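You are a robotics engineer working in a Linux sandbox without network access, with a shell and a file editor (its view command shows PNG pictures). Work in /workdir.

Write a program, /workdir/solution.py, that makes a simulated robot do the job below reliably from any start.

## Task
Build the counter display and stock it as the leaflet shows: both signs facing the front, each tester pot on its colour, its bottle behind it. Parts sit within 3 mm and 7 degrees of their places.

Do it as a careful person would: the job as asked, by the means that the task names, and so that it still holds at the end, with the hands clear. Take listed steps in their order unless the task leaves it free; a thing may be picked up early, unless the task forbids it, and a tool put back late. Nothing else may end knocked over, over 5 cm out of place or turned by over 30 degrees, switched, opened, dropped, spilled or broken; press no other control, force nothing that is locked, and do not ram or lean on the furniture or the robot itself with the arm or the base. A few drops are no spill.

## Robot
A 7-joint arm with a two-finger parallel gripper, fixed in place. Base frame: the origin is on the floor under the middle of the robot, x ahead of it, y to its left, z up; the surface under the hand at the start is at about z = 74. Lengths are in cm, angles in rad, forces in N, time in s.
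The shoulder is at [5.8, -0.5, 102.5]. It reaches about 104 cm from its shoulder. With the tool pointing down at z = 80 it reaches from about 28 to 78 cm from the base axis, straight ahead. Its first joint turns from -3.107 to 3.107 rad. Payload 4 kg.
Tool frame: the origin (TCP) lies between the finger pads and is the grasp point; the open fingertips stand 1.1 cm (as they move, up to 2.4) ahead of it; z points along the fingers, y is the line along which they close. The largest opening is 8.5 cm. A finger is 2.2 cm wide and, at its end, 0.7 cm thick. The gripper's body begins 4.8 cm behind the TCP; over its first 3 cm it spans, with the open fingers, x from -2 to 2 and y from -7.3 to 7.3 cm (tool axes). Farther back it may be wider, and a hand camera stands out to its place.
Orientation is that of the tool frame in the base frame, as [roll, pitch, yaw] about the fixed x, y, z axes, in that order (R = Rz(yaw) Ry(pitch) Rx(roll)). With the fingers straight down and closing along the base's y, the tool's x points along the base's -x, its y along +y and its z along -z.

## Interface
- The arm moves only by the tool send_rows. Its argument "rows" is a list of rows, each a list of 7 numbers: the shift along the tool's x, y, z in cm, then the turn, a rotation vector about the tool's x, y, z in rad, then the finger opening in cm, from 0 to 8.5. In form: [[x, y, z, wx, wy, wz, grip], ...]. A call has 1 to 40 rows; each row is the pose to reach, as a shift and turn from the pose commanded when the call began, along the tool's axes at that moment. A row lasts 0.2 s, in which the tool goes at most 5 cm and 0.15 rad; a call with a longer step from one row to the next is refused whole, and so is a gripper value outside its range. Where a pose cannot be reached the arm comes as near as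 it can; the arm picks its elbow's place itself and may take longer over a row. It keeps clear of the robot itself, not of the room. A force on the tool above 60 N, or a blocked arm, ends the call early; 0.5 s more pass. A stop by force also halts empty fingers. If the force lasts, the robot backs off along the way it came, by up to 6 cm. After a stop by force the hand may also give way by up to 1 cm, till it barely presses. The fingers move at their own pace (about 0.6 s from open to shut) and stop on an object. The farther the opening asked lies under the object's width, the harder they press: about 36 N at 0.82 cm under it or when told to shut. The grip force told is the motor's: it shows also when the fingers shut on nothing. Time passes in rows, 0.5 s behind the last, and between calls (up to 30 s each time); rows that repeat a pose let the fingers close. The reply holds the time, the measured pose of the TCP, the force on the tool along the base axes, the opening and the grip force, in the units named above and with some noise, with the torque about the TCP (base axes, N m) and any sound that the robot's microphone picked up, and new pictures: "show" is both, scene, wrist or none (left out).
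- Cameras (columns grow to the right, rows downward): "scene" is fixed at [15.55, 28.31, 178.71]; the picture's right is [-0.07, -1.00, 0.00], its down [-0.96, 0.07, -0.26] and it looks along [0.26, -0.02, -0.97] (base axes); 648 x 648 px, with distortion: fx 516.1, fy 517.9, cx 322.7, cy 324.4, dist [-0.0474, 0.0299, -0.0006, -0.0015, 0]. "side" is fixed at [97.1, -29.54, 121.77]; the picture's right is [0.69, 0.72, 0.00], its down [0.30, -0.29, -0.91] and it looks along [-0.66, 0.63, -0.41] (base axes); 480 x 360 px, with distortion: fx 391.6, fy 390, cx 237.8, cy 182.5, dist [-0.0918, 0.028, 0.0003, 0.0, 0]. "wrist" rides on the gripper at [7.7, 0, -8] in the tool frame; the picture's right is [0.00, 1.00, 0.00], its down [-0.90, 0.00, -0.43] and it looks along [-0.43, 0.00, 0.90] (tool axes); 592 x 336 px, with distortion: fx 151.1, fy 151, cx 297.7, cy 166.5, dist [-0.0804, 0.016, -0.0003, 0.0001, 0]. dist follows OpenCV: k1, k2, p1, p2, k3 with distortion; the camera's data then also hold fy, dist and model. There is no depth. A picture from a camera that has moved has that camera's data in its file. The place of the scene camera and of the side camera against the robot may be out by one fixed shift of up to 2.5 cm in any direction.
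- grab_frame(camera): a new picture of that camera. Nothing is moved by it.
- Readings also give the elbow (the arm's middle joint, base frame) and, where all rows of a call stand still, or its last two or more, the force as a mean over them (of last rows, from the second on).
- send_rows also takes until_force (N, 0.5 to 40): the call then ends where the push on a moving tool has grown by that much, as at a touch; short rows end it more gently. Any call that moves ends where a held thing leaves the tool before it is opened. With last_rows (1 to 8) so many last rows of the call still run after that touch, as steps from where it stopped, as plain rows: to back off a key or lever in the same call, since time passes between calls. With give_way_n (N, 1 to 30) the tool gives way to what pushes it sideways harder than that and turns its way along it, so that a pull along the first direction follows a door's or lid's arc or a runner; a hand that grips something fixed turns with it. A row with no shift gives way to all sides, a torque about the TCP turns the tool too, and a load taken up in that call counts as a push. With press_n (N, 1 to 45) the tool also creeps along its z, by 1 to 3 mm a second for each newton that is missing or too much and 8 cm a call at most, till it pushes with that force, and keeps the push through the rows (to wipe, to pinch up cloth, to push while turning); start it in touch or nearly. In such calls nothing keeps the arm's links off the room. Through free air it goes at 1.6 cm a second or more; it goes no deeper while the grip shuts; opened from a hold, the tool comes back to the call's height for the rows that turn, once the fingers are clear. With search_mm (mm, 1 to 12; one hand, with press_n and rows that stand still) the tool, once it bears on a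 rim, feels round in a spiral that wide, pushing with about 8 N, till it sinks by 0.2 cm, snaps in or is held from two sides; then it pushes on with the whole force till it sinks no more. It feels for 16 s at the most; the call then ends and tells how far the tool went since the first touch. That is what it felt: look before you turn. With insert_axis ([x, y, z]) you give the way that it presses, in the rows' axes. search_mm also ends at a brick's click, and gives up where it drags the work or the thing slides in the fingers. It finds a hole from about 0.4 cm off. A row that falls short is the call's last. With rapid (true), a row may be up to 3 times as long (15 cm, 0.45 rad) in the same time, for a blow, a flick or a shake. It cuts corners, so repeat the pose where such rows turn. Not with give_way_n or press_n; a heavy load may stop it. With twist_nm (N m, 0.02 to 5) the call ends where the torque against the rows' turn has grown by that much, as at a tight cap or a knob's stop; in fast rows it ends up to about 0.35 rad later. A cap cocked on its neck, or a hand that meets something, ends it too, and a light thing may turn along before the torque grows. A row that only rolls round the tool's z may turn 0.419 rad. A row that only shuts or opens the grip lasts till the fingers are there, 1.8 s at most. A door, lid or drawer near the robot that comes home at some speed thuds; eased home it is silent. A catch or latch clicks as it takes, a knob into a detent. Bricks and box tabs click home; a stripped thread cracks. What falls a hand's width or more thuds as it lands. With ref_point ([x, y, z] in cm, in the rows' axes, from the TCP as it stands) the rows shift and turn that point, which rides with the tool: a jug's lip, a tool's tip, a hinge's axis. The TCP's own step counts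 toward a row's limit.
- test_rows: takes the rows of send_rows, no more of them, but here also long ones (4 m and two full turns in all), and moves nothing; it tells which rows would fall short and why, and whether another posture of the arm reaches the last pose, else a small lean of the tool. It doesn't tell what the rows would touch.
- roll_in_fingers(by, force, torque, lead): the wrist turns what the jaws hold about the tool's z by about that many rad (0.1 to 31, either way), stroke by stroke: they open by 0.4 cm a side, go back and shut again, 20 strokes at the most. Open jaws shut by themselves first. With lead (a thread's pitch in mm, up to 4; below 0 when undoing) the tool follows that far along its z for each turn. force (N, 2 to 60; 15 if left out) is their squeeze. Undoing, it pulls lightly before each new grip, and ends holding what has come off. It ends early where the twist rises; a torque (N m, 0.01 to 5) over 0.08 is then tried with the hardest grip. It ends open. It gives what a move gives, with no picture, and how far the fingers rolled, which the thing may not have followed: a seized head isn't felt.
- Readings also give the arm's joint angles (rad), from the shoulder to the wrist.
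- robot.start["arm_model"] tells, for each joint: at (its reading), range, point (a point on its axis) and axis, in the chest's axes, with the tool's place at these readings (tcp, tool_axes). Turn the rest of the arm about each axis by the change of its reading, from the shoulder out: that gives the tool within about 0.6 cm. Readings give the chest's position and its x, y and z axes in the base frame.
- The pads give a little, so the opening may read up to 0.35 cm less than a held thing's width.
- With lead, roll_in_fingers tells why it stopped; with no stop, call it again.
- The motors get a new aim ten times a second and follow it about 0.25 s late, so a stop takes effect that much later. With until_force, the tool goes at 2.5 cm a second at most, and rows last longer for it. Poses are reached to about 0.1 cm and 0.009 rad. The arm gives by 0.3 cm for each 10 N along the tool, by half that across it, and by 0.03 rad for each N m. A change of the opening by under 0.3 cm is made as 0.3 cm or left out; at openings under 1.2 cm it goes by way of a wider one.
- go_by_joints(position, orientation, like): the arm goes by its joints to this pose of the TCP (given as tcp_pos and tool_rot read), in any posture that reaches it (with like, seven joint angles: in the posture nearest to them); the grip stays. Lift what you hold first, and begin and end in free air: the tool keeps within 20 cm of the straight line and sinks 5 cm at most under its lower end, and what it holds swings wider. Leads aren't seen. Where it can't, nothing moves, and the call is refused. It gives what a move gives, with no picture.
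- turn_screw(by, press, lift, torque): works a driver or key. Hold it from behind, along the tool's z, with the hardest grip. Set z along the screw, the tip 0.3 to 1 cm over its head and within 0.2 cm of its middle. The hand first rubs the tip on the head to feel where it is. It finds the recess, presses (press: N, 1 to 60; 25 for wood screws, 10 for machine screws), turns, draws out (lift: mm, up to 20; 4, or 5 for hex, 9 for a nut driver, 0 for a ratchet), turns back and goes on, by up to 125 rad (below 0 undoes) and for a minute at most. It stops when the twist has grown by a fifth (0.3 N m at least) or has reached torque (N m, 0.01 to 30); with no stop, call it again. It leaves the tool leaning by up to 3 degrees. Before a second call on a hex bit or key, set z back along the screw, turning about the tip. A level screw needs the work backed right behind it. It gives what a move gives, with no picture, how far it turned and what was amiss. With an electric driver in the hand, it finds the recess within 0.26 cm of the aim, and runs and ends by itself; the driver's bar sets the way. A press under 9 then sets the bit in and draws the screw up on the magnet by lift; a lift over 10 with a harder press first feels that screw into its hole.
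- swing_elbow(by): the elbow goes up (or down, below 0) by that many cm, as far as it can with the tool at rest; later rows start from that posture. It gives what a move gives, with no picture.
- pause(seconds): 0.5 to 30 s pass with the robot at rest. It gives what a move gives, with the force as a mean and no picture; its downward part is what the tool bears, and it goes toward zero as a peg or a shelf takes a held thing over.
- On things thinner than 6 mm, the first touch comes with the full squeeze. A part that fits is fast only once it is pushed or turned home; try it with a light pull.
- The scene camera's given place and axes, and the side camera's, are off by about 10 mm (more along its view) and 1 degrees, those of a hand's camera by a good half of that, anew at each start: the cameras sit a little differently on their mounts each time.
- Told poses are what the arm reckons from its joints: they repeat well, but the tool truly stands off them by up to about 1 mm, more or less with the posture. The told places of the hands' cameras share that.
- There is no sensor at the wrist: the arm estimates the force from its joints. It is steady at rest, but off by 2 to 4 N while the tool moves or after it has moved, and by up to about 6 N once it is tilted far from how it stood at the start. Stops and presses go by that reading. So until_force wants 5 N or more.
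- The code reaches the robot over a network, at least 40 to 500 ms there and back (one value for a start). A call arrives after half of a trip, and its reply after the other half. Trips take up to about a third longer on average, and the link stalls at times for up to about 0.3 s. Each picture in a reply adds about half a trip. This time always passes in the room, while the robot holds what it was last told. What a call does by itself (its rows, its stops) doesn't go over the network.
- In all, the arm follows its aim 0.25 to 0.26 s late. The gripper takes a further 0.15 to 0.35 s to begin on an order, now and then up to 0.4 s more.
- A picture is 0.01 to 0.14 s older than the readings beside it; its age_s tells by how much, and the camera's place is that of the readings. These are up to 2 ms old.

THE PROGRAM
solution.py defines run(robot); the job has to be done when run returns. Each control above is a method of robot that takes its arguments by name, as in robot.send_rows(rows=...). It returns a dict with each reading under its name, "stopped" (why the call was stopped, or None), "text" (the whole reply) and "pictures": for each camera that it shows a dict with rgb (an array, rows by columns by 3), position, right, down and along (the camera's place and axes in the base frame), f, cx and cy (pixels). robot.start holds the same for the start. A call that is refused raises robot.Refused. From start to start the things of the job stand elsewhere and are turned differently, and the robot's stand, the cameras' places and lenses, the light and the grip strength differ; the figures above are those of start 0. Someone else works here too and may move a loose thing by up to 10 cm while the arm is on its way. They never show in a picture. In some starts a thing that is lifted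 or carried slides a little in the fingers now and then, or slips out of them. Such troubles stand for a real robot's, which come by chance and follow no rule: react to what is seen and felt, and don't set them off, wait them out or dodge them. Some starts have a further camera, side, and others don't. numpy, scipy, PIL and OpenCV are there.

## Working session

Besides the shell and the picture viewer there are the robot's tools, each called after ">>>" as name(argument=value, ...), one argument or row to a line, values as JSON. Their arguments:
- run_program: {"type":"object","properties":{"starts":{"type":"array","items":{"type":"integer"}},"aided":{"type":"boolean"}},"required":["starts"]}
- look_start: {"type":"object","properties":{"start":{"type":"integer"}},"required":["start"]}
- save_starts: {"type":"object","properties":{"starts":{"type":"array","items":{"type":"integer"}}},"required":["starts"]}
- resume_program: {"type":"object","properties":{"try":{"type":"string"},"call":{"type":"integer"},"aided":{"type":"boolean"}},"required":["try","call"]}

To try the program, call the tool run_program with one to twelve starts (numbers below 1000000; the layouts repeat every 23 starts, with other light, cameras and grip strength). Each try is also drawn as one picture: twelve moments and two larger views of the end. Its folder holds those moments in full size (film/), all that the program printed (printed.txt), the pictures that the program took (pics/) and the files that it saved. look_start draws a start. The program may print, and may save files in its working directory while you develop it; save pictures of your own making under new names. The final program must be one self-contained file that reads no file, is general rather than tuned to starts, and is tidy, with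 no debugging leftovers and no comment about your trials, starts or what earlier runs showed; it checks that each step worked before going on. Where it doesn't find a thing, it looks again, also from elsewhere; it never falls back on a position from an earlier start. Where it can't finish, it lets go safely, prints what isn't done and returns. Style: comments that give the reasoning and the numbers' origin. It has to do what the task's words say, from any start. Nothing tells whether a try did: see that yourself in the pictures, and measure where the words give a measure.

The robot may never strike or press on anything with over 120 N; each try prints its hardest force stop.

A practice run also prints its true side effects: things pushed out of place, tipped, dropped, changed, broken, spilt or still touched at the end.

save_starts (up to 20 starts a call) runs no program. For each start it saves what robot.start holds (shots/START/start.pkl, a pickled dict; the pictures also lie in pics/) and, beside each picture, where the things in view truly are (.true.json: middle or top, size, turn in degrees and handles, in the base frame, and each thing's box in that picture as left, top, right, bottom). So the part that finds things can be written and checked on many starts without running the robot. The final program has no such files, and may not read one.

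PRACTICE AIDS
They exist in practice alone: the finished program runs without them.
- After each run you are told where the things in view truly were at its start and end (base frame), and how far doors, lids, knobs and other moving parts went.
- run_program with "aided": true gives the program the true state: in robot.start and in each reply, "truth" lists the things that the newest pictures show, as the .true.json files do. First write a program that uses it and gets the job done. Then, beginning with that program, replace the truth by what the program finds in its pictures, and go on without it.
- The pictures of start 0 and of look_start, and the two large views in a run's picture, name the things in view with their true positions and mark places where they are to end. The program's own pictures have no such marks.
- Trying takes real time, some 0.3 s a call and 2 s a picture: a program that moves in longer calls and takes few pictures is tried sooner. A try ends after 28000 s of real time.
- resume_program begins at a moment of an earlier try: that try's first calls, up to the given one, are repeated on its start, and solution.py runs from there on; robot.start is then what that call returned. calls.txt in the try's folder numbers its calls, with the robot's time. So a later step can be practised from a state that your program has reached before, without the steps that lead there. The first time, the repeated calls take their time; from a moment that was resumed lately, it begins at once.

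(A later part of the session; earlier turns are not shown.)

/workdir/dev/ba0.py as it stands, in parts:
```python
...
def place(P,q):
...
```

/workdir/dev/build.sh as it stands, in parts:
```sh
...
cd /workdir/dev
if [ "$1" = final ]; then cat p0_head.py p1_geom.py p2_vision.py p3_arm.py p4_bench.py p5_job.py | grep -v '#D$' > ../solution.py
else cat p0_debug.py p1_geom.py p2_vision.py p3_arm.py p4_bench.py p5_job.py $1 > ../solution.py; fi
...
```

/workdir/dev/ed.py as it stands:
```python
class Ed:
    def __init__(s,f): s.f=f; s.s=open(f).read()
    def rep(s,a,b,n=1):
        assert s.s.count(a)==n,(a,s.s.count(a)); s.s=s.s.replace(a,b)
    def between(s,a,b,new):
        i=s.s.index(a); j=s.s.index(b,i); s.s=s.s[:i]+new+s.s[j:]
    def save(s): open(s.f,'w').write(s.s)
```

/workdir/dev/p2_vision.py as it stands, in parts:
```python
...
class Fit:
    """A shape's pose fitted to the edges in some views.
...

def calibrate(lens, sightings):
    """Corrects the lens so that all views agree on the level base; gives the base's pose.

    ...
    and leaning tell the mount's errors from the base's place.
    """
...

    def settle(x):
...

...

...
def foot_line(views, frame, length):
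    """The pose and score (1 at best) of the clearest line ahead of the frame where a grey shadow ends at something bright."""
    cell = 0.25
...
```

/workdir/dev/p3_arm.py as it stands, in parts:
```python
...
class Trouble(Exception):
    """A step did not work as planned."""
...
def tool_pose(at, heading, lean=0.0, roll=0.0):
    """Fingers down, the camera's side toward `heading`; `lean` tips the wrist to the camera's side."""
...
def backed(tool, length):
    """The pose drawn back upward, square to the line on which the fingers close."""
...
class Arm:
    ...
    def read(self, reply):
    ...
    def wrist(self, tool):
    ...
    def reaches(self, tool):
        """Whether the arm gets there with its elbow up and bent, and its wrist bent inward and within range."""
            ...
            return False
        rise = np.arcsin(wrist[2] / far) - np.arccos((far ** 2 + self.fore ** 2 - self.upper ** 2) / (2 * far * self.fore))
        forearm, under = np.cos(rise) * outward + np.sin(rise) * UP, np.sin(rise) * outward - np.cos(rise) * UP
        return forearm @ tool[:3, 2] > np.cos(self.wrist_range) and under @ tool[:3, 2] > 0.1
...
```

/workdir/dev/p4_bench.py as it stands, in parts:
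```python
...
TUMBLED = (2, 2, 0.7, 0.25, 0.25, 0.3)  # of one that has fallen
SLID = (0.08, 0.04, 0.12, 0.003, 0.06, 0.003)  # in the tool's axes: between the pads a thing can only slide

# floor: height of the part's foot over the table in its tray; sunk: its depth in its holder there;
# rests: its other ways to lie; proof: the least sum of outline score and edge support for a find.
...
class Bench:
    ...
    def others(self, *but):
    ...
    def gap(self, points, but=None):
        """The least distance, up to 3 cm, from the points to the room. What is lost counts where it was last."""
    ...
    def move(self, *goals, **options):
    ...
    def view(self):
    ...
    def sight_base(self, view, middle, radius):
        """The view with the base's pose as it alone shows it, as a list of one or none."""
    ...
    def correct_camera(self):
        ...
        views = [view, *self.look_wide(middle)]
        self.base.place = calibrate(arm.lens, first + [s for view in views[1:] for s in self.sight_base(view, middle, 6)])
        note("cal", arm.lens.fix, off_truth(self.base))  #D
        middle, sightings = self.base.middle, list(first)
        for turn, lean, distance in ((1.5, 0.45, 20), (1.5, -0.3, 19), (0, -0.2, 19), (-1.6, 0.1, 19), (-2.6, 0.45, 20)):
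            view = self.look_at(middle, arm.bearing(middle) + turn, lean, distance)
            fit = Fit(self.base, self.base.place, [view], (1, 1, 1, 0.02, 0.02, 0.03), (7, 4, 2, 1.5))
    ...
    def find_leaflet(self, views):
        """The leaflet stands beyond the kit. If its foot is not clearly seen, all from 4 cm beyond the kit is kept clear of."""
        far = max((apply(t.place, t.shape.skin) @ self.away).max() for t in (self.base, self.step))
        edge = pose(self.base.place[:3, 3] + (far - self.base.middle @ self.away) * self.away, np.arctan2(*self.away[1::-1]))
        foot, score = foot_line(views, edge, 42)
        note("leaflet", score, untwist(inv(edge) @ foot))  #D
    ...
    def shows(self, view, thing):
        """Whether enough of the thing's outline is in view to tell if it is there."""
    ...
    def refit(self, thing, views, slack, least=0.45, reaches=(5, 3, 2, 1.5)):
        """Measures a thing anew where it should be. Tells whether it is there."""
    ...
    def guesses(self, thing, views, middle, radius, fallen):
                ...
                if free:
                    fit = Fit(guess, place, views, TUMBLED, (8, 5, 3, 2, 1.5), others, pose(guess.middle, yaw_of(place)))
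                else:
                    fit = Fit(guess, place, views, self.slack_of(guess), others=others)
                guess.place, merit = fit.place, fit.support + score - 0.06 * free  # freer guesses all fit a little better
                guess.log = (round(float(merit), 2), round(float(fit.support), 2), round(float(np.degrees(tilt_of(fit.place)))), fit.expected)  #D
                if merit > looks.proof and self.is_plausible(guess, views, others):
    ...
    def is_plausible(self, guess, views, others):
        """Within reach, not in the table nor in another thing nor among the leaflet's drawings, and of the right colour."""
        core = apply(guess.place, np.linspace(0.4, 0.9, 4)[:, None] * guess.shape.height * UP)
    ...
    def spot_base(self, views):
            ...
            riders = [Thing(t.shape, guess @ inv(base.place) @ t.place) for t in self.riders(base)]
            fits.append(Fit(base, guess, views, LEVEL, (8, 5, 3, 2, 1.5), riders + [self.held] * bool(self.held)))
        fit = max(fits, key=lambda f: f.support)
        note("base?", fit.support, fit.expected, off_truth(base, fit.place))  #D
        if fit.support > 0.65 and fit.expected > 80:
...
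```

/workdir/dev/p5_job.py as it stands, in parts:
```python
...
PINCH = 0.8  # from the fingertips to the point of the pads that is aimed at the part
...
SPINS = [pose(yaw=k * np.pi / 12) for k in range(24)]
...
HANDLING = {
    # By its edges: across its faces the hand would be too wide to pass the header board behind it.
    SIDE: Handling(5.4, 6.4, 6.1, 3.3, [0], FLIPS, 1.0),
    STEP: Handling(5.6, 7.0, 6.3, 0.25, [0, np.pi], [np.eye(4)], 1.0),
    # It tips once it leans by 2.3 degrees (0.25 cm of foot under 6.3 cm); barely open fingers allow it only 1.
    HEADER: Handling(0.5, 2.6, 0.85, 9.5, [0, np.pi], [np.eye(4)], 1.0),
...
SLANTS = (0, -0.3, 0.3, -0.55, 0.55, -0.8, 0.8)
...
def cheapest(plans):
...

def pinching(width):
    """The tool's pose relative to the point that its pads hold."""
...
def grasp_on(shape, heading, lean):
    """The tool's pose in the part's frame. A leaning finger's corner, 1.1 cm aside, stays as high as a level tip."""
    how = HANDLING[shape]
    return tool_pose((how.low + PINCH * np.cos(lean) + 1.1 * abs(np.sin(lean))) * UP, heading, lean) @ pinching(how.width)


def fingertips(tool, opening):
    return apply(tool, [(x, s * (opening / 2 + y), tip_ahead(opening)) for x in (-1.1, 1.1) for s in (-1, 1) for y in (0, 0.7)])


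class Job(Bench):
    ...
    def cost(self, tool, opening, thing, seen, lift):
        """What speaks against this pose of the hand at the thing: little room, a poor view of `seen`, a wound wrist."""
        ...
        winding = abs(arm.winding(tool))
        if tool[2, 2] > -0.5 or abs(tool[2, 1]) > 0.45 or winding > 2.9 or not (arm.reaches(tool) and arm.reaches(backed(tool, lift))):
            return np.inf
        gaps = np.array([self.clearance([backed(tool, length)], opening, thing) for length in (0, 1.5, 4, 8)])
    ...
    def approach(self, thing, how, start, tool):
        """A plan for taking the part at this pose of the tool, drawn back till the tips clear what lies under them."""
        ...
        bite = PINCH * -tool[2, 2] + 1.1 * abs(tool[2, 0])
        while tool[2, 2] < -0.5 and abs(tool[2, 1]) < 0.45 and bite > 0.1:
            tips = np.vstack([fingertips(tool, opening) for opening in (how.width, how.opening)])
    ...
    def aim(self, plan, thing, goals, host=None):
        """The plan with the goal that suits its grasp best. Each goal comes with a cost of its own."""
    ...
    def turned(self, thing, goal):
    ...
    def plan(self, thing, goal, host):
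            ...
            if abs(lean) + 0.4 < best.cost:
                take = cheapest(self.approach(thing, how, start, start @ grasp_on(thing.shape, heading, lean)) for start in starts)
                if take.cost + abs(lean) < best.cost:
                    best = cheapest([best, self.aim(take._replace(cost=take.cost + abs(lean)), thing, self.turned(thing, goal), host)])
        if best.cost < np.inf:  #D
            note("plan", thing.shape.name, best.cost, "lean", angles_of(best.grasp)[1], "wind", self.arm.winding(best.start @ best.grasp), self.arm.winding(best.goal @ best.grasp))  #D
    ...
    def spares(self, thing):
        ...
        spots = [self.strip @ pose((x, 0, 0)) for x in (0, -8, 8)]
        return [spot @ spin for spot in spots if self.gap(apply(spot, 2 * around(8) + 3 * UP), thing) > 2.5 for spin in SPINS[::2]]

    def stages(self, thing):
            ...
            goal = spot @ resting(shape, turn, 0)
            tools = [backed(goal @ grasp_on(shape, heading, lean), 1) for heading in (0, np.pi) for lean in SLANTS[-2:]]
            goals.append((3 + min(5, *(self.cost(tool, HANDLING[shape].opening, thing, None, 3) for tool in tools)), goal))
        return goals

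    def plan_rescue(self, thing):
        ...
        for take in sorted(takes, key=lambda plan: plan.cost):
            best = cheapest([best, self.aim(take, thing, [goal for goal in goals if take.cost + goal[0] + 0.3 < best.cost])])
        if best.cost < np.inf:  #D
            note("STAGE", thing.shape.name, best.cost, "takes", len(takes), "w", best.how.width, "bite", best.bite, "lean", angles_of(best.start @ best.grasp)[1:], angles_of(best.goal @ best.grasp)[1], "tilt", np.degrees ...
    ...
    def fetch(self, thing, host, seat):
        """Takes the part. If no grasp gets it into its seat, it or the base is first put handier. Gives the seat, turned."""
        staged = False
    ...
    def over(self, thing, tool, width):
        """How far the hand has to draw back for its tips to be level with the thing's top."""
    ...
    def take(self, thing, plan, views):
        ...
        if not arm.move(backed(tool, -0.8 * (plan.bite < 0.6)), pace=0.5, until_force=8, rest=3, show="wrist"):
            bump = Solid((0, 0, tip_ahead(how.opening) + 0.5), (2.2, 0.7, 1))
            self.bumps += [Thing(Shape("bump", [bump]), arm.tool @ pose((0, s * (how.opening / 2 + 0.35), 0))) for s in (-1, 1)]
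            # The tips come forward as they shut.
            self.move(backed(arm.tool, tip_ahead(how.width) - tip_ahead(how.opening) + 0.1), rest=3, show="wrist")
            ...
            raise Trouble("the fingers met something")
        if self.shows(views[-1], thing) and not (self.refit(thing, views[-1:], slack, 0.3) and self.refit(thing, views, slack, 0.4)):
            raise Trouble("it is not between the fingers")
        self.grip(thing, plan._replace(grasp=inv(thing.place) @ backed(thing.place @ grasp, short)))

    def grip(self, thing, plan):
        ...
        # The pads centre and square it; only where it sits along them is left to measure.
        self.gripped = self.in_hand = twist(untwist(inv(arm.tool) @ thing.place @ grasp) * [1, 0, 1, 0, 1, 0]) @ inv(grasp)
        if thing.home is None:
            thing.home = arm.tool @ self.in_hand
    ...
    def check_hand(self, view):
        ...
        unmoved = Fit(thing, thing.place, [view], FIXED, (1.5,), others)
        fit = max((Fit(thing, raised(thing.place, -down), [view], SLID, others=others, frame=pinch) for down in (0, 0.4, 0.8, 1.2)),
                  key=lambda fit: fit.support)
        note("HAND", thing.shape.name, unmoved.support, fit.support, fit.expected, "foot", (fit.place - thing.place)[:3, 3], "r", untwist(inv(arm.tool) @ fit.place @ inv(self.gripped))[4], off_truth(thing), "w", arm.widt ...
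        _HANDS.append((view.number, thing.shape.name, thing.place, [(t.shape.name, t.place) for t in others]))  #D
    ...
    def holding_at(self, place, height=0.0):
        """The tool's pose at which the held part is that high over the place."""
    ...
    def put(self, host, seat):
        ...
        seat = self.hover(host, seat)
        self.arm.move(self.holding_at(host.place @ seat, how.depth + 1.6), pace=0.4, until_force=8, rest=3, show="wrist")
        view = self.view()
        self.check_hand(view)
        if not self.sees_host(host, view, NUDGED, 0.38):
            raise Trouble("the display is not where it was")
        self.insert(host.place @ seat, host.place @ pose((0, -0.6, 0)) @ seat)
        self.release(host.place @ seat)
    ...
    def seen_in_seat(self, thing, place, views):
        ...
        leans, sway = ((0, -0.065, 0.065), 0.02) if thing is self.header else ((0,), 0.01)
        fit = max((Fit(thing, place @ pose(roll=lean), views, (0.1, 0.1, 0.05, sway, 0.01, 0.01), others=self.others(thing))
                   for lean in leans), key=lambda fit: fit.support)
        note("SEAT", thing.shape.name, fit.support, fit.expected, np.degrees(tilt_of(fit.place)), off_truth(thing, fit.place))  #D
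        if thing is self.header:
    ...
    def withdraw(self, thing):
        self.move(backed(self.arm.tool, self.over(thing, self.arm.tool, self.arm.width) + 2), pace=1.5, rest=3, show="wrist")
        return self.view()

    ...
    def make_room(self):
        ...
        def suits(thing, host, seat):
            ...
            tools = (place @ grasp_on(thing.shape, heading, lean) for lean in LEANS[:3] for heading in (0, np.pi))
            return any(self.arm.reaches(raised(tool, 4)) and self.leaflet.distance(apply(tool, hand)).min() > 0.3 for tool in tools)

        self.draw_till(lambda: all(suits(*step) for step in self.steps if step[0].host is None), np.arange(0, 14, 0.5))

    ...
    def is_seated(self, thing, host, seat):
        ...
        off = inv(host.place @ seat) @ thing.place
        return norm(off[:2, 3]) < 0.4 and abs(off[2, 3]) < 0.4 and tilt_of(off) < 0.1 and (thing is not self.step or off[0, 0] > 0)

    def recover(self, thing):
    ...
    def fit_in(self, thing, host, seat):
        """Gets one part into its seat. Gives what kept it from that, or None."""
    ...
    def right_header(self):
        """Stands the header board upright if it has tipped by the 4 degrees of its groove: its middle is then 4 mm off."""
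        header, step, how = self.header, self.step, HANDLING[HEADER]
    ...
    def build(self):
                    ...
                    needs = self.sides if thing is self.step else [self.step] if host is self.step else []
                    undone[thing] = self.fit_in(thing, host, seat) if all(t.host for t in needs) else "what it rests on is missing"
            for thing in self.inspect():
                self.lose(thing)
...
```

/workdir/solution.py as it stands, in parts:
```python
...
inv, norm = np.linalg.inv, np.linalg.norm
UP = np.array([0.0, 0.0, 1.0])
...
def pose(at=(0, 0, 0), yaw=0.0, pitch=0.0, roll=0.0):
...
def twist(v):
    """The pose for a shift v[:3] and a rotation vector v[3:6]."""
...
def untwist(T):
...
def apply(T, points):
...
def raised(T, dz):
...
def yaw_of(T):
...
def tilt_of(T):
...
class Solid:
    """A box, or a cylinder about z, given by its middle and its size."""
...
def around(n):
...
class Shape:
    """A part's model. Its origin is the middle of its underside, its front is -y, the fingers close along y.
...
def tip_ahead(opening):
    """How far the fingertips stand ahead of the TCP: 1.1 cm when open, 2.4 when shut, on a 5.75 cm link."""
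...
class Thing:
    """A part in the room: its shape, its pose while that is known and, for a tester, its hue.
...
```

```bash
cd /workdir/dev; export OMP_NUM_THREADS=1
python3 - <<'E'
from ed import Ed
e=Ed('p2_vision.py')
e.rep('''"""The pose and score (1 at best) of the clearest line ahead of the frame where a grey shadow ends at something bright."""''',
'''"""The clearest line ahead of the frame where a grey shadow ends at something bright: its pose and score (0..1)."""''')
e.save()
e=Ed('p3_arm.py')
e.rep('''        rise = np.arcsin(wrist[2] / far) - np.arccos((far ** 2 + self.fore ** 2 - self.upper ** 2) / (2 * far * self.fore))
''','''        dip = np.arccos((far ** 2 + self.fore ** 2 - self.upper ** 2) / (2 * far * self.fore))  # by the law of cosines
        rise = np.arcsin(wrist[2] / far) - dip
''')
e.save()
e=Ed('p4_bench.py')
e.rep('''        self.base.place = calibrate(arm.lens, first + [s for view in views[1:] for s in self.sight_base(view, middle, 6)])
''','''        more = [sighting for view in views[1:] for sighting in self.sight_base(view, middle, 6)]
        self.base.place = calibrate(arm.lens, first + more)
''')
e.rep('''        for turn, lean, distance in ((1.5, 0.45, 20), (1.5, -0.3, 19), (0, -0.2, 19), (-1.6, 0.1, 19), (-2.6, 0.45, 20)):
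''','''        # From as near as shows the whole base, and from all round it.
        rounds = ((1.5, 0.45, 20), (1.5, -0.3, 19), (0, -0.2, 19), (-1.6, 0.1, 19), (-2.6, 0.45, 20))
        for turn, lean, distance in rounds:
''')
e.rep('''"""The leaflet stands beyond the kit. If its foot is not clearly seen, all from 4 cm beyond the kit is kept clear of."""''',
'''"""The leaflet stands beyond the kit. If its foot is not clearly seen, it is taken to stand close behind it."""''')
e.rep('''        edge = pose(self.base.place[:3, 3] + (far - self.base.middle @ self.away) * self.away, np.arctan2(*self.away[1::-1]))
''','''        edge = pose(self.base.place[:3, 3], np.arctan2(*self.away[1::-1]))
        edge = edge @ pose((far - self.base.middle @ self.away, 0, 0))
''')
e.rep('''                    fit = Fit(guess, place, views, TUMBLED, (8, 5, 3, 2, 1.5), others, pose(guess.middle, yaw_of(place)))
''','''                    fit = Fit(guess, place, views, TUMBLED, FROM_AFAR, others, pose(guess.middle, yaw_of(place)))
''')
e.rep('''                guess.place, merit = fit.place, fit.support + score - 0.06 * free  # freer guesses all fit a little better
''','''                # Freer guesses all fit a little better.
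                guess.place, merit = fit.place, fit.support + score - 0.06 * free
''')
e.rep('''"""Within reach, not in the table nor in another thing nor among the leaflet's drawings, and of the right colour."""''',
'''"""Within reach, not in the table nor in another thing nor a drawing on the leaflet, and of the right colour."""''')
e.rep('''LEVEL, (8, 5, 3, 2, 1.5), riders''','''LEVEL, FROM_AFAR, riders''')
e.rep('''SLID = (0.08, 0.04, 0.12, 0.003, 0.06, 0.003)  # in the tool's axes: between the pads a thing can only slide
''','''SLID = (0.08, 0.04, 0.12, 0.003, 0.06, 0.003)  # in the tool's axes: between the pads a thing can only slide
FROM_AFAR = (8, 5, 3, 2, 1.5)  # pixels within which edges are sought, round by round; 8 are 1 cm at 19 cm
''')
e.save()
e=Ed('p5_job.py')
e.rep('''    return tool_pose((how.low + PINCH * np.cos(lean) + 1.1 * abs(np.sin(lean))) * UP, heading, lean) @ pinching(how.width)
''','''    height = how.low + PINCH * np.cos(lean) + 1.1 * abs(np.sin(lean))
    return tool_pose(height * UP, heading, lean) @ pinching(how.width)
''')
e.rep('''    return apply(tool, [(x, s * (opening / 2 + y), tip_ahead(opening)) for x in (-1.1, 1.1) for s in (-1, 1) for y in (0, 0.7)])
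''','''    """The corners of both fingers' ends, which are 2.2 cm wide and 0.7 cm thick."""
    corners = itertools.product((-1.1, 1.1), (0, 0.7), (-1, 1))
    return apply(tool, [(x, s * (opening / 2 + y), tip_ahead(opening)) for x, y, s in corners])
''')
e.rep('''        if tool[2, 2] > -0.5 or abs(tool[2, 1]) > 0.45 or winding > 2.9 or not (arm.reaches(tool) and arm.reaches(backed(tool, lift))):
''','''        if not (points_down(tool) and winding <= 2.9 and arm.reaches(tool) and arm.reaches(backed(tool, lift))):
''')
e.rep('''        while tool[2, 2] < -0.5 and abs(tool[2, 1]) < 0.45 and bite > 0.1:''','''        while points_down(tool) and bite > 0.1:''')
e.rep('''def pinching(width):''','''def points_down(tool):
    """Whether the fingers are within 60 degrees of plumb, and close on a line within 27 degrees of level."""
    return tool[2, 2] < -0.5 and abs(tool[2, 1]) < 0.45


def pinching(width):''')
e.rep('''                take = cheapest(self.approach(thing, how, start, start @ grasp_on(thing.shape, heading, lean)) for start in starts)
                if take.cost + abs(lean) < best.cost:
                    best = cheapest([best, self.aim(take._replace(cost=take.cost + abs(lean)), thing, self.turned(thing, goal), host)])
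''','''                grasp = grasp_on(thing.shape, heading, lean)
                take = cheapest(self.approach(thing, how, start, start @ grasp) for start in starts)
                take = take._replace(cost=take.cost + abs(lean))
                if take.cost < best.cost:
                    best = cheapest([best, self.aim(take, thing, self.turned(thing, goal), host)])
''')
e.rep('''        return [spot @ spin for spot in spots if self.gap(apply(spot, 2 * around(8) + 3 * UP), thing) > 2.5 for spin in SPINS[::2]]
''','''        free = [spot for spot in spots if self.gap(apply(spot, 2 * around(8) + 3 * UP), thing) > 2.5]
        return [spot @ spin for spot in free for spin in SPINS[::2]]
''')
e.rep('''            tools = [backed(goal @ grasp_on(shape, heading, lean), 1) for heading in (0, np.pi) for lean in SLANTS[-2:]]
            goals.append((3 + min(5, *(self.cost(tool, HANDLING[shape].opening, thing, None, 3) for tool in tools)), goal))
''','''            tools = [backed(goal @ grasp_on(shape, heading, lean), 1) for heading in (0, np.pi) for lean in SLANTS[-2:]]
            costs = [self.cost(tool, HANDLING[shape].opening, thing, None, 3) for tool in tools]
            goals.append((3 + min(5, *costs), goal))
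''')
e.rep('''            best = cheapest([best, self.aim(take, thing, [goal for goal in goals if take.cost + goal[0] + 0.3 < best.cost])])
''','''            worthwhile = [(extra, goal) for extra, goal in goals if take.cost + extra + 0.3 < best.cost]
            best = cheapest([best, self.aim(take, thing, worthwhile)])
''')
e.rep('''"""Takes the part. If no grasp gets it into its seat, it or the base is first put handier. Gives the seat, turned."""''',
'''"""Takes the part; if no grasp suits, it or the base is first put handier. Gives the seat, turned to suit."""''')
e.rep('''            bump = Solid((0, 0, tip_ahead(how.opening) + 0.5), (2.2, 0.7, 1))
            self.bumps += [Thing(Shape("bump", [bump]), arm.tool @ pose((0, s * (how.opening / 2 + 0.35), 0))) for s in (-1, 1)]
''','''            bump = Shape("bump", [Solid((0, 0, tip_ahead(how.opening) + 0.5), (2.2, 0.7, 1))])
            self.bumps += [Thing(bump, arm.tool @ pose((0, s * (how.opening / 2 + 0.35), 0))) for s in (-1, 1)]
''')
e.rep('''        if self.shows(views[-1], thing) and not (self.refit(thing, views[-1:], slack, 0.3) and self.refit(thing, views, slack, 0.4)):
            raise Trouble("it is not between the fingers")
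''','''        if self.shows(views[-1], thing):  # if it is hidden, the width of the grip will tell
            if not (self.refit(thing, views[-1:], slack, 0.3) and self.refit(thing, views, slack, 0.4)):
                raise Trouble("it is not between the fingers")
''')
e.rep('''        self.gripped = self.in_hand = twist(untwist(inv(arm.tool) @ thing.place @ grasp) * [1, 0, 1, 0, 1, 0]) @ inv(grasp)
''','''        off = untwist(inv(arm.tool) @ thing.place @ grasp)
        self.gripped = self.in_hand = twist(off * [1, 0, 1, 0, 1, 0]) @ inv(grasp)
''')
e.rep('''        fit = max((Fit(thing, raised(thing.place, -down), [view], SLID, others=others, frame=pinch) for down in (0, 0.4, 0.8, 1.2)),
                  key=lambda fit: fit.support)
''','''        fit = best_fit(Fit(thing, raised(thing.place, -down), [view], SLID, others=others, frame=pinch)
                       for down in (0, 0.4, 0.8, 1.2))
''')
e.rep('''        self.arm.move(self.holding_at(host.place @ seat, how.depth + 1.6), pace=0.4, until_force=8, rest=3, show="wrist")
''','''        # The last look is from 1.6 cm over the rim, which leaves room for a part that has slid down in the fingers.
        near = self.holding_at(host.place @ seat, how.depth + 1.6)
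        self.arm.move(near, pace=0.4, until_force=8, rest=3, show="wrist")
''')
e.rep('''        fit = max((Fit(thing, place @ pose(roll=lean), views, (0.1, 0.1, 0.05, sway, 0.01, 0.01), others=self.others(thing))
                   for lean in leans), key=lambda fit: fit.support)
''','''        slack, others = (0.1, 0.1, 0.05, sway, 0.01, 0.01), self.others(thing)
        fit = best_fit(Fit(thing, place @ pose(roll=lean), views, slack, others=others) for lean in leans)
''')
e.rep('''        self.move(backed(self.arm.tool, self.over(thing, self.arm.tool, self.arm.width) + 2), pace=1.5, rest=3, show="wrist")
''','''        length = self.over(thing, self.arm.tool, self.arm.width) + 2
        self.move(backed(self.arm.tool, length), pace=1.5, rest=3, show="wrist")
''')
e.rep('''            view = self.view()
            fits = [Fit(thing, pose(shift * self.arm.tool[:3, 0] * [1, 1, 0]) @ place, [view], (0.5, 0.5, 0.03, 0.01, 0.01, 0.01),
                        (8, 5, 3, 2, 1.5), self.others(thing)) for shift in (-1, 0, 1)]
            thing.place = max(fits, key=lambda fit: fit.support).place
''','''            views, along, slack = [self.view()], self.arm.tool[:3, 0] * [1, 1, 0], (0.5, 0.5, 0.03, 0.01, 0.01, 0.01)
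            thing.place = best_fit(Fit(thing, pose(shift * along) @ place, views, slack, FROM_AFAR, self.others(thing))
                                   for shift in (-1, 0, 1)).place
''')
e.rep('''            return any(self.arm.reaches(raised(tool, 4)) and self.leaflet.distance(apply(tool, hand)).min() > 0.3 for tool in tools)
''','''            return any(self.arm.reaches(raised(tool, 4)) and self.leaflet.distance(apply(tool, hand)).min() > 0.3
                       for tool in tools)
''')
e.rep('''        return norm(off[:2, 3]) < 0.4 and abs(off[2, 3]) < 0.4 and tilt_of(off) < 0.1 and (thing is not self.step or off[0, 0] > 0)
''','''        right_way_round = thing is not self.step or off[0, 0] > 0
        return norm(off[:2, 3]) < 0.4 and abs(off[2, 3]) < 0.4 and tilt_of(off) < 0.1 and right_way_round
''')
e.rep('''"""Stands the header board upright if it has tipped by the 4 degrees of its groove: its middle is then 4 mm off."""''',
'''"""Stands the header board up if it has tipped by the 4 degrees that its groove allows, which is 4 mm off."""''')
e.rep('''                    undone[thing] = self.fit_in(thing, host, seat) if all(t.host for t in needs) else "what it rests on is missing"
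''','''                    ready = all(t.host for t in needs)
                    undone[thing] = self.fit_in(thing, host, seat) if ready else "what it rests on is missing"
''')
e.save()
e=Ed('p2_vision.py')
e.rep('''def calibrate(lens, sightings):''','''def best_fit(fits):
    return max(fits, key=lambda fit: fit.support)


def calibrate(lens, sightings):''')
e.save()
e=Ed('p4_bench.py')
e.rep('''        fit = max(fits, key=lambda f: f.support)
''','''        fit = best_fit(fits)
''')
e.save()
E
grep -hv '#D$' p[0-5]_[hgvabj]*.py | awk 'length>120'; ./build.sh final; python3 - <<'E'
import ast,re,builtins
s=open('/workdir/solution.py').read(); t=ast.parse(s)
names=[n.name for n in ast.walk(t) if isinstance(n,(ast.FunctionDef,ast.ClassDef))]+[x.id for n in t.body if isinstance(n,ast.Assign) for tt in n.targets for x in ast.walk(tt) if isinstance(x,ast.Name)]
print('unused',[n for n in set(names) if len(re.findall(r'\b'+n+r'\b',s))<2])
stores={n.id for n in ast.walk(t) if isinstance(n,ast.Name) and isinstance(n.ctx,ast.Store)}|{a.arg for n in ast.walk(t) if isinstance(n,ast.arguments) for a in n.args+n.kwonlyargs+[x for x in (n.vararg,n.kwarg) if x]}|set(names)|{(a.asname or a.name) for n in ast.walk(t) if isinstance(n,(ast.Import,ast.ImportFrom)) for a in n.names}|{n.name for n in ast.walk(t) if isinstance(n,ast.ExceptHandler)}
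print('undefined',{n.id for n in ast.walk(t) if isinstance(n,ast.Name) and isinstance(n.ctx,ast.Load)}-stores-set(dir(builtins)))
print(re.findall(r'.*(?:open\(|truth|note\(|pickle).*',s))
E
timeout 200 python3 t_plan3.py 0 0 3 9; timeout 100 python3 t_resc.py 0 4
```

```text
1647 ../solution.py
unused []
undefined set()
[]
3 DRAW3.8 rooms bot0.7 bot0.7 -0.8 rows 827 39s
9  rooms bot1.1 -1.2 -1.2 rows 562 34s
0 pot tilt180 gap4.7 resc 4.4 w3.4 bite1.26 y[0. 1. 0.] ->89 (1s) resc 1.1 w3.4 bite1.26 y[0. 1. 0.] ->0 (1s) PLAN 1.3 (3s)
1 bottle tilt180 gap0.3 resc 5.5 w2.6 bite1.35 y[0. 1. 0.] ->89 (2s) resc 1.1 w2.6 bite1.11 y[0. 1. 0.] ->0 (1s) PLAN 1.4 (2s)
2 pot tilt89 gap16.6 resc 1.1 w3.4 bite1.26 y[0. 1. 0.] ->0 (1s) PLAN 1.3 (3s)
3 pot tilt89 gap6.2 resc 3.6 w3.4 bite0.80 y[0. 1. 0.] ->89 (1s) resc 1.1 w3.4 bite1.26 y[0. 1. 0.] ->0 (1s) PLAN 1.3 (3s)
```

>>> run_program(
  starts=[100,101,102,103,104,105,106,107,108,109],
)

```text
start 100: the program ran to its end; ended at 819 s after 220 calls; force stops 0; side effects: none; picture: runs/021_start100/film.png
truly, at the start (base frame, cm): display base middle [44.0, 40.6, 74.9], turned -62.0 degrees; display side middle [15.9, 61.0, 77.8], turned -49.0 degrees; display side middle [10.3, 56.1, 77.8], turned -49.0 degrees; display step middle [24.5, 57.3, 75.1], turned 41.0 degrees; header board middle [15.4, 67.6, 80.9], turned 41.0 degrees; front sign middle [24.5, 68.6, 76.0], turned 41.0 degrees; tester pot middle [55.2, 18.3, 76.0], turned -45.0 degrees; tester bottle middle [69.6, 21.5, 78.0], turned -45.0 degrees; tester pot middle [70.8, 31.2, 76.0], turned -125.0 degrees; tester bottle middle [56.6, 8.2, 78.0], turned -45.0 degrees; tester pot middle [50.9, 13.8, 76.0], turned -45.0 degrees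; tester bottle middle [74.0, 25.9, 78.0], turned -45.0 degrees; tester pot middle [59.6, 22.7, 76.0], turned -45.0 degrees; tester bottle middle [60.9, 12.6, 78.0], turned -45.0 degrees; tester pot middle [63.9, 27.1, 76.0], turned -45.0 degrees; tester bottle middle [65.3, 17.0, 78.0], turned -45.0 degrees
truly, at the end (base frame, cm): display base middle [44.0, 40.6, 74.9], turned -62.0 degrees; display side middle [41.8, 53.9, 78.0], turned -62.0 degrees; display side middle [53.9, 31.4, 78.0], turned -62.0 degrees; display step middle [47.9, 42.7, 81.0], turned -62.0 degrees; header board middle [49.5, 43.5, 87.0], turned -62.0 degrees; front sign middle [38.5, 37.7, 76.4], turned -62.0 degrees; tester pot middle [37.2, 47.8, 76.6], turned -106.0 degrees; tester bottle middle [42.6, 50.8, 84.5], turned 89.0 degrees; tester pot middle [39.5, 43.6, 76.6], turned 131.0 degrees; tester bottle middle [44.8, 46.5, 84.5], turned -93.0 degrees; tester pot middle [41.7, 39.3, 76.6], turned 35.0 degrees; tester bottle middle [47.1, 42.2, 84.5], turned 28.0 degrees; tester pot middle [44.0, 35.1, 76.6], turned 47.0 degrees; tester bottle middle [49.3, 38.0, 84.5], turned -88.0 degrees; tester pot middle [46.2, 30.9, 76.6], turned -147.0 degrees; tester bottle middle [51.6, 33.8, 84.5], turned 91.0 degrees

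start 101: the program ran to its end; ended at 649 s after 199 calls; force stops 0; side effects: none; picture: runs/021_start101/film.png
truly, at the start (base frame, cm): display base middle [43.4, 32.4, 74.9], turned 58.0 degrees; display side middle [12.7, 57.3, 77.8], turned -45.0 degrees; display side middle [7.4, 52.0, 77.8], turned -45.0 degrees; display step middle [21.6, 54.1, 75.1], turned 45.0 degrees; header board middle [11.8, 63.8, 80.9], turned 45.0 degrees; front sign middle [20.9, 65.4, 76.0], turned 45.0 degrees; tester pot middle [52.0, 15.1, 76.0], turned -45.0 degrees; tester bottle middle [66.4, 18.3, 78.0], turned -45.0 degrees; tester pot middle [64.8, 29.1, 76.0], turned -68.0 degrees; tester bottle middle [53.3, 5.1, 78.0], turned -45.0 degrees; tester pot middle [47.6, 10.7, 76.0], turned -45.0 degrees; tester bottle middle [70.8, 22.7, 78.0], turned -45.0 degrees; tester pot middle [56.4, 19.5, 76.0], turned -45.0 degrees; tester bottle middle [57.7, 9.5, 78.0], turned -45.0 degrees; tester pot middle [60.7, 23.9, 76.0], turned -45.0 degrees; tester bottle middle [62.1, 13.9, 78.0], turned -45.0 degrees
truly, at the end (base frame, cm): display base middle [43.4, 32.0, 74.9], turned 57.0 degrees; display side middle [32.9, 23.6, 78.0], turned 57.0 degrees; display side middle [46.6, 45.2, 78.0], turned 57.0 degrees; display step middle [39.8, 34.4, 81.0], turned 57.0 degrees; header board middle [38.3, 35.3, 87.0], turned 57.0 degrees; front sign middle [48.7, 28.7, 76.4], turned 57.0 degrees; tester pot middle [40.5, 22.5, 76.6], turned 63.0 degrees; tester bottle middle [35.4, 25.8, 84.5], turned -123.0 degrees; tester pot middle [43.0, 26.5, 76.6], turned 49.0 degrees; tester bottle middle [38.0, 29.8, 84.5], turned 32.0 degrees;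 tester pot middle [45.5, 30.7, 76.6], turned 63.0 degrees; tester bottle middle [40.6, 33.9, 84.5], turned 161.0 degrees; tester pot middle [48.2, 34.7, 76.6], turned -63.0 degrees; tester bottle middle [43.1, 37.9, 84.5], turned -132.0 degrees; tester pot middle [50.7, 38.7, 76.6], turned -162.0 degrees; tester bottle middle [45.6, 42.0, 84.5], turned -43.0 degrees

start 102: the program ran to its end; ended at 666 s after 196 calls; force stops 0; side effects: none; picture: runs/021_start102/film.png
truly, at the start (base frame, cm): display base middle [46.7, 34.5, 74.9], turned 26.0 degrees; display side middle [23.3, 53.7, 77.8], turned -45.0 degrees; display side middle [18.0, 48.4, 77.8], turned -45.0 degrees; display step middle [32.2, 50.6, 75.1], turned 45.0 degrees; header board middle [22.4, 60.3, 80.9], turned 45.0 degrees; front sign middle [31.5, 61.9, 76.0], turned 45.0 degrees; tester pot middle [62.0, 11.3, 76.0], turned -27.0 degrees; tester bottle middle [76.3, 14.7, 78.0], turned -47.0 degrees; tester pot middle [75.4, 24.8, 76.0], turned -47.0 degrees; tester bottle middle [62.7, 2.1, 78.0], turned -47.0 degrees; tester pot middle [57.2, 7.9, 76.0], turned -47.0 degrees; tester bottle middle [80.9, 18.9, 78.0], turned -47.0 degrees; tester pot middle [66.3, 16.3, 76.0], turned -47.0 degrees; tester bottle middle [67.2, 6.3, 78.0], turned -47.0 degrees; tester pot middle [70.9, 20.6, 76.0], turned -47.0 degrees; tester bottle middle [71.8, 10.5, 78.0], turned -47.0 degrees
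truly, at the end (base frame, cm): display base middle [46.7, 34.5, 74.9], turned 26.0 degrees; display side middle [33.3, 32.7, 78.0], turned 26.0 degrees; display side middle [56.3, 44.0, 78.0], turned -154.0 degrees; display step middle [44.9, 38.4, 81.0], turned 26.0 degrees; header board middle [44.1, 40.0, 87.0], turned 26.0 degrees; front sign middle [49.5, 28.9, 76.4], turned 26.0 degrees; tester pot middle [39.2, 28.0, 76.6], turned -106.0 degrees; tester bottle middle [36.7, 33.4, 84.5], turned -5.0 degrees; tester pot middle [43.5, 30.1, 76.6], turned 38.0 degrees; tester bottle middle [40.9, 35.4, 84.5], turned -127.0 degrees; tester pot middle [47.8, 32.2, 76.6], turned 175.0 degrees; tester bottle middle [45.3, 37.5, 84.5], turned 100.0 degrees; tester pot middle [52.1, 34.2, 76.6], turned -124.0 degrees; tester bottle middle [49.6, 39.6, 84.5], turned -122.0 degrees; tester pot middle [56.5, 36.4, 76.6], turned 145.0 degrees; tester bottle middle [53.9, 41.7, 84.5], turned 128.0 degrees

start 103: the program ran to its end; ended at 754 s after 221 calls; force stops 0; side effects: none; picture: runs/021_start103/film.png
truly, at the start (base frame, cm): display base middle [37.7, 41.2, 74.9], turned -129.0 degrees; display side middle [16.3, 60.8, 77.8], turned -45.0 degrees; display side middle [11.0, 55.5, 77.8], turned -45.0 degrees; display step middle [25.1, 57.6, 75.1], turned 45.0 degrees; header board middle [15.4, 67.4, 80.9], turned 45.0 degrees; front sign middle [24.4, 68.9, 76.0], turned 45.0 degrees; tester pot middle [54.5, 18.7, 76.0], turned -49.0 degrees; tester bottle middle [69.1, 20.7, 78.0], turned -49.0 degrees; tester pot middle [68.6, 30.8, 76.0], turned -49.0 degrees; tester bottle middle [55.0, 8.6, 78.0], turned -49.0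 degrees; tester pot middle [49.8, 14.7, 76.0], turned -49.0 degrees; tester bottle middle [73.8, 24.8, 78.0], turned -49.0 degrees; tester pot middle [59.2, 22.8, 76.0], turned -49.0 degrees; tester bottle middle [59.7, 12.6, 78.0], turned -49.0 degrees; tester pot middle [64.7, 25.2, 76.0], turned -37.0 degrees; tester bottle middle [64.4, 16.7, 78.0], turned -49.0 degrees
truly, at the end (base frame, cm): display base middle [37.7, 41.2, 74.9], turned -129.0 degrees; display side middle [49.2, 48.3, 78.0], turned 51.0 degrees; display side middle [32.9, 28.6, 78.0], turned -129.0 degrees; display step middle [41.1, 38.4, 81.0], turned -129.0 degrees; header board middle [42.5, 37.3, 87.0], turned -130.0 degrees; front sign middle [32.8, 45.2, 76.4], turned -129.0 degrees; tester pot middle [41.9, 50.3, 76.6], turned 33.0 degrees; tester bottle middle [46.5, 46.5, 84.5], turned -162.0 degrees; tester pot middle [38.8, 46.6, 76.6], turned -119.0 degrees; tester bottle middle [43.5, 42.7, 84.5], turned 38.0 degrees; tester pot middle [35.7, 42.8, 76.6], turned 2.0 degrees; tester bottle middle [40.4, 39.1, 84.5], turned -45.0 degrees; tester pot middle [32.7, 39.2, 76.6], turned 140.0 degrees; tester bottle middle [37.4, 35.2, 84.5], turned 84.0 degrees; tester pot middle [29.6, 35.5, 76.6], turned 18.0 degrees; tester bottle middle [34.3, 31.6, 84.5], turned 17.0 degrees

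start 104: the program ran to its end; ended at 734 s after 209 calls; force stops 0; side effects: none; picture: runs/021_start104/film.png
truly, at the start (base frame, cm): display base middle [51.7, 32.7, 74.9], turned -44.0 degrees; display side middle [21.8, 52.0, 77.8], turned -41.0 degrees; display side middle [16.8, 46.4, 77.8], turned -41.0 degrees; display step middle [30.8, 49.4, 75.1], turned 49.0 degrees; header board middle [20.5, 58.5, 80.9], turned 49.0 degrees; front sign middle [29.4, 60.6, 76.0], turned 49.0 degrees; tester pot middle [61.9, 11.7, 76.0], turned -49.0 degrees; tester bottle middle [76.5, 13.8, 78.0], turned -49.0 degrees; tester pot middle [76.9, 24.1, 76.0], turned -133.0 degrees; tester bottle middle [62.4, 1.6, 78.0], turned -49.0 degrees; tester pot middle [57.2, 7.7, 76.0], turned -49.0 degrees; tester bottle middle [81.2, 17.9, 78.0], turned -49.0 degrees; tester pot middle [66.6, 15.8, 76.0], turned -49.0 degrees; tester bottle middle [67.1, 5.7, 78.0], turned -49.0 degrees; tester pot middle [71.3, 19.9, 76.0], turned -49.0 degrees; tester bottle middle [71.8, 9.8, 78.0], turned -49.0 degrees
truly, at the end (base frame, cm): display base middle [51.7, 32.8, 74.9], turned -44.0 degrees; display side middle [45.4, 44.7, 78.0], turned -44.0 degrees; display side middle [63.9, 27.0, 78.0], turned -44.0 degrees; display step middle [54.6, 35.9, 81.0], turned -44.0 degrees; header board middle [55.9, 37.2, 87.0], turned -44.0 degrees; front sign middle [47.3, 28.3, 76.4], turned -44.0 degrees; tester pot middle [43.0, 37.5, 76.6], turned 104.0 degrees; tester bottle middle [47.0, 41.9, 84.5], turned -77.0 degrees; tester pot middle [46.3, 34.2, 76.6], turned -3.0 degrees; tester bottle middle [50.5, 38.6, 84.5], turned -63.0 degrees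; tester pot middle [49.9, 31.0, 76.6], turned 105.0 degrees; tester bottle middle [54.0, 35.2, 84.5], turned -4.0 degrees; tester pot middle [53.3, 27.6, 76.6], turned 167.0 degrees; tester bottle middle [57.5, 31.8, 84.5], turned 150.0 degrees; tester pot middle [56.7, 24.3, 76.6], turned -56.0 degrees; tester bottle middle [60.9, 28.6, 84.5], turned 149.0 degrees

start 105: the program ran to its end; ended at 1882 s after 445 calls; force stops 0; side effects: none; picture: runs/021_start105/film.png
truly, at the start (base frame, cm): display base middle [38.9, 43.3, 74.9], turned -147.0 degrees; display side middle [12.7, 64.3, 77.8], turned -45.0 degrees; display side middle [7.4, 59.0, 77.8], turned -45.0 degrees; display step middle [21.6, 61.2, 75.1], turned 45.0 degrees; header board middle [11.8, 70.9, 80.9], turned 45.0 degrees; front sign middle [20.9, 72.5, 76.0], turned 45.0 degrees; tester pot middle [52.0, 21.2, 76.0], turned -43.0 degrees; tester bottle middle [66.3, 24.8, 78.0], turned -43.0 degrees; tester pot middle [64.7, 34.8, 76.0], turned -43.0 degrees; tester bottle middle [53.6, 11.2, 78.0], turned -43.0 degrees; tester pot middle [47.7, 16.7, 76.0], turned -43.0 degrees; tester bottle middle [71.1, 31.0, 78.0], turned 2.0 degrees; tester pot middle [56.2, 25.8, 76.0], turned -43.0 degrees; tester bottle middle [57.8, 15.8, 78.0], turned -43.0 degrees; tester pot middle [60.3, 31.2, 76.0], turned 132.0 degrees; tester bottle middle [62.0, 20.3, 78.0], turned -43.0 degrees
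truly, at the end (base frame, cm): display base middle [38.9, 43.3, 74.9], turned -147.0 degrees; display side middle [51.9, 46.7, 78.0], turned 33.0 degrees; display side middle [30.5, 32.7, 78.0], turned -147.0 degrees; display step middle [41.2, 39.7, 81.0], turned -147.0 degrees; header board middle [42.2, 38.2, 87.0], turned -147.0 degrees; front sign middle [37.3, 54.9, 74.2], turned -157.0 degrees; tester pot middle [45.4, 50.8, 76.6], turned 50.0 degrees; tester bottle middle [48.8, 45.8, 84.5], turned 51.0 degrees; tester pot middle [41.4, 48.1, 76.6], turned 176.0 degrees; tester bottle middle [44.8, 43.2, 84.5], turned -175.0 degrees; tester pot middle [37.4, 45.4, 76.6], turned 85.0 degrees; tester bottle middle [40.8, 40.5, 84.5], turned -23.0 degrees; tester pot middle [33.5, 42.8, 76.6], turned 68.0 degrees; tester bottle middle [36.7, 37.9, 84.5], turned 53.0 degrees; tester pot middle [29.4, 40.2, 76.6], turned -12.0 degrees; tester bottle middle [32.8, 35.2, 84.5], turned 88.0 degrees
Not done: a front sign is not in its place; its print is not to be seen.

start 106: the program ran to its end; ended at 681 s after 198 calls; force stops 0; side effects: none; picture: runs/021_start106/film.png
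truly, at the start (base frame, cm): display base middle [52.2, 34.7, 74.9], turned 152.0 degrees; display side middle [26.9, 57.3, 77.8], turned -45.0 degrees; display side middle [21.6, 52.0, 77.8], turned -45.0 degrees; display step middle [35.7, 54.1, 75.1], turned 45.0 degrees; header board middle [26.0, 63.8, 80.9], turned 45.0 degrees; front sign middle [35.0, 65.4, 76.0], turned 45.0 degrees; tester pot middle [66.0, 15.4, 76.0], turned -45.0 degrees; tester bottle middle [80.4, 18.6, 78.0], turned -45.0 degrees; tester pot middle [79.1, 28.6, 76.0], turned -45.0 degrees; tester bottle middle [67.3, 5.4, 78.0], turned -45.0 degrees; tester pot middle [61.6, 9.5, 76.0], turned -134.0 degrees; tester bottle middle [84.8, 22.9, 78.0], turned -45.0 degrees; tester pot middle [71.4, 19.6, 76.0], turned 161.0 degrees; tester bottle middle [71.6, 9.8, 78.0], turned -45.0 degrees; tester pot middle [74.7, 24.2, 76.0], turned -45.0 degrees; tester bottle middle [76.0, 14.2, 78.0], turned -45.0 degrees
truly, at the end (base frame, cm): display base middle [52.2, 34.7, 74.9], turned 152.0 degrees; display side middle [61.4, 24.8, 78.0], turned 152.0 degrees; display side middle [38.9, 36.9, 78.0], turned 152.0 degrees; display step middle [50.2, 30.9, 81.0], turned 152.0 degrees; header board middle [49.4, 29.3, 87.0], turned 152.0 degrees; front sign middle [55.1, 40.2, 76.4], turned 152.0 degrees; tester pot middle [61.9, 32.4, 76.6], turned 170.0 degrees; tester bottle middle [59.1, 27.1, 84.5], turned -133.0 degrees; tester pot middle [57.7, 34.7, 76.6], turned 165.0 degrees; tester bottle middle [54.9, 29.5, 84.5], turned -14.0 degrees; tester pot middle [53.3, 36.9, 76.6], turned 5.0 degrees; tester bottle middle [50.7, 31.7, 84.5], turned -148.0 degrees; tester pot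 middle [49.2, 39.3, 76.6], turned 17.0 degrees; tester bottle middle [46.4, 34.0, 84.5], turned 126.0 degrees; tester pot middle [44.9, 41.6, 76.6], turned 165.0 degrees; tester bottle middle [42.1, 36.3, 84.5], turned -118.0 degrees

start 107: the program ran to its end; ended at 808 s after 213 calls; force stops 0; side effects: none; picture: runs/021_start107/film.png
truly, at the start (base frame, cm): display base middle [41.7, 28.1, 74.9], turned -126.0 degrees; display side middle [15.6, 52.6, 77.8], turned -43.0 degrees; display side middle [10.5, 47.1, 77.8], turned -43.0 degrees; display step middle [24.6, 49.8, 75.1], turned 47.0 degrees; header board middle [14.5, 59.1, 80.9], turned 47.0 degrees; front sign middle [23.4, 61.0, 76.0], turned 47.0 degrees; tester pot middle [54.9, 13.0, 76.0], turned -44.0 degrees; tester bottle middle [69.3, 16.3, 78.0], turned -44.0 degrees; tester pot middle [67.8, 26.3, 76.0], turned -44.0 degrees; tester bottle middle [56.3, 3.0, 78.0], turned -44.0 degrees; tester pot middle [50.6, 8.5, 76.0], turned -44.0 degrees; tester bottle middle [73.6, 20.8, 78.0], turned -44.0 degrees; tester pot middle [57.8, 18.6, 76.0], turned -32.0 degrees; tester bottle middle [60.6, 7.4, 78.0], turned -44.0 degrees; tester pot middle [63.5, 21.9, 76.0], turned -44.0 degrees; tester bottle middle [64.9, 11.9, 78.0], turned -44.0 degrees
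truly, at the end (base frame, cm): display base middle [41.7, 28.1, 74.9], turned -126.0 degrees; display side middle [52.8, 36.0, 78.0], turned 54.0 degrees; display side middle [37.8, 15.2, 78.0], turned -126.0 degrees; display step middle [45.3, 25.7, 81.0], turned -126.0 degrees; header board middle [47.2, 25.2, 87.5], turned -126.0 degrees; front sign middle [36.6, 31.8, 76.4], turned -126.0 degrees; tester pot middle [45.2, 37.4, 76.6], turned 78.0 degrees; tester bottle middle [50.1, 33.9, 84.5], turned 67.0 degrees; tester pot middle [42.4, 33.5, 76.6], turned -113.0 degrees; tester bottle middle [47.5, 30.1, 84.5], turned 68.0 degrees; tester pot middle [39.7, 29.6, 76.6], turned 134.0 degrees; tester bottle middle [44.7, 26.1, 84.5], turned -158.0 degrees; tester pot middle [36.8, 25.8, 76.6], turned 39.0 degrees; tester bottle middle [41.9, 22.3, 84.5], turned 28.0 degrees; tester pot middle [34.0, 21.8, 76.6], turned 57.0 degrees; tester bottle middle [39.0, 18.4, 84.5], turned -154.0 degrees

start 108: the program ran to its end; ended at 626 s after 194 calls; force stops 0; side effects: none; picture: runs/021_start108/film.png
truly, at the start (base frame, cm): display base middle [52.8, 33.9, 74.9], turned 14.0 degrees; display side middle [26.9, 56.5, 77.8], turned -40.0 degrees; display side middle [22.0, 50.8, 77.8], turned -40.0 degrees; display step middle [35.9, 54.1, 75.1], turned 50.0 degrees; header board middle [25.4, 63.0, 80.9], turned 50.0 degrees; front sign middle [34.3, 65.3, 76.0], turned 50.0 degrees; tester pot middle [66.3, 15.2, 76.0], turned -47.0 degrees; tester bottle middle [80.9, 17.8, 78.0], turned -47.0 degrees; tester pot middle [80.0, 27.8, 76.0], turned -47.0 degrees; tester bottle middle [67.2, 5.1, 78.0], turned -47.0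 degrees; tester pot middle [61.8, 11.0, 76.0], turned -47.0 degrees; tester bottle middle [85.4, 22.0, 78.0], turned -47.0 degrees; tester pot middle [70.9, 18.3, 76.0], turned -139.0 degrees; tester bottle middle [71.8, 9.3, 78.0], turned -47.0 degrees; tester pot middle [75.5, 23.6, 76.0], turned -47.0 degrees; tester bottle middle [76.3, 13.6, 78.0], turned -47.0 degrees
truly, at the end (base frame, cm): display base middle [52.8, 33.9, 74.9], turned 14.0 degrees; display side middle [39.4, 35.0, 78.0], turned 14.0 degrees; display side middle [64.2, 41.2, 78.0], turned -166.0 degrees; display step middle [51.8, 38.1, 81.0], turned 14.0 degrees; header board middle [51.4, 39.9, 87.0], turned 14.0 degrees; front sign middle [54.4, 27.8, 76.4], turned 14.0 degrees; tester pot middle [44.2, 29.0, 76.6], turned 176.0 degrees; tester bottle middle [42.7, 34.9, 84.5], turned -1.0 degrees; tester pot middle [48.9, 30.2, 76.6], turned 44.0 degrees; tester bottle middle [47.3, 36.1, 84.5], turned -138.0 degrees; tester pot middle [53.5, 31.5, 76.6], turned -73.0 degrees; tester bottle middle [52.1, 37.2, 84.5], turned 89.0 degrees; tester pot middle [58.2, 32.6, 76.6], turned -48.0 degrees; tester bottle middle [56.6, 38.3, 84.5], turned -134.0 degrees; tester pot middle [62.8, 33.9, 76.6], turned 29.0 degrees; tester bottle middle [61.4, 39.6, 84.5], turned 101.0 degrees

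start 109: the program ran to its end; ended at 711 s after 199 calls; force stops 0; side effects: none; picture: runs/021_start109/film.png
truly, at the start (base frame, cm): display base middle [45.6, 35.4, 74.9], turned -162.0 degrees; display side middle [19.8, 57.3, 77.8], turned -45.0 degrees; display side middle [14.5, 52.0, 77.8], turned -45.0 degrees; display step middle [28.6, 54.1, 75.1], turned 45.0 degrees; header board middle [18.9, 63.8, 80.9], turned 45.0 degrees; front sign middle [27.9, 65.4, 76.0], turned 45.0 degrees; tester pot middle [58.6, 16.2, 76.0], turned -46.0 degrees; tester bottle middle [73.1, 18.9, 78.0], turned -46.0 degrees; tester pot middle [72.1, 29.0, 76.0], turned -46.0 degrees; tester bottle middle [59.6, 6.1, 78.0], turned -46.0 degrees; tester pot middle [54.1, 11.9, 76.0], turned -46.0 degrees; tester bottle middle [77.6, 23.2, 78.0], turned -46.0 degrees; tester pot middle [63.1, 20.4, 76.0], turned -46.0 degrees; tester bottle middle [64.1, 10.4, 78.0], turned -46.0 degrees; tester pot middle [68.5, 22.9, 76.0], turned 157.0 degrees; tester bottle middle [68.6, 14.7, 78.0], turned -46.0 degrees
truly, at the end (base frame, cm): display base middle [45.6, 35.4, 74.9], turned -162.0 degrees; display side middle [34.8, 27.4, 78.0], turned 18.0 degrees; display side middle [59.1, 35.3, 78.0], turned 18.0 degrees; display step middle [46.9, 31.4, 81.0], turned -162.0 degrees; header board middle [47.6, 29.7, 87.0], turned -162.0 degrees; front sign middle [43.6, 41.4, 76.4], turned -162.0 degrees; tester pot middle [53.9, 40.9, 76.6], turned -176.0 degrees; tester bottle middle [55.8, 35.3, 84.5], turned 152.0 degrees; tester pot middle [49.4, 39.4, 76.6], turned -149.0 degrees; tester bottle middle [51.2, 33.7, 84.5], turned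 32.0 degrees; tester pot middle [44.8, 37.8, 76.6], turned 70.0 degrees; tester bottle middle [46.6, 32.3, 84.5], turned -85.0 degrees; tester pot middle [40.2, 36.5, 76.6], turned 110.0 degrees; tester bottle middle [42.1, 30.9, 84.5], turned -14.0 degrees; tester pot middle [35.6, 34.9, 76.6], turned -136.0 degrees; tester bottle middle [37.6, 29.2, 84.5], turned 31.0 degrees
```

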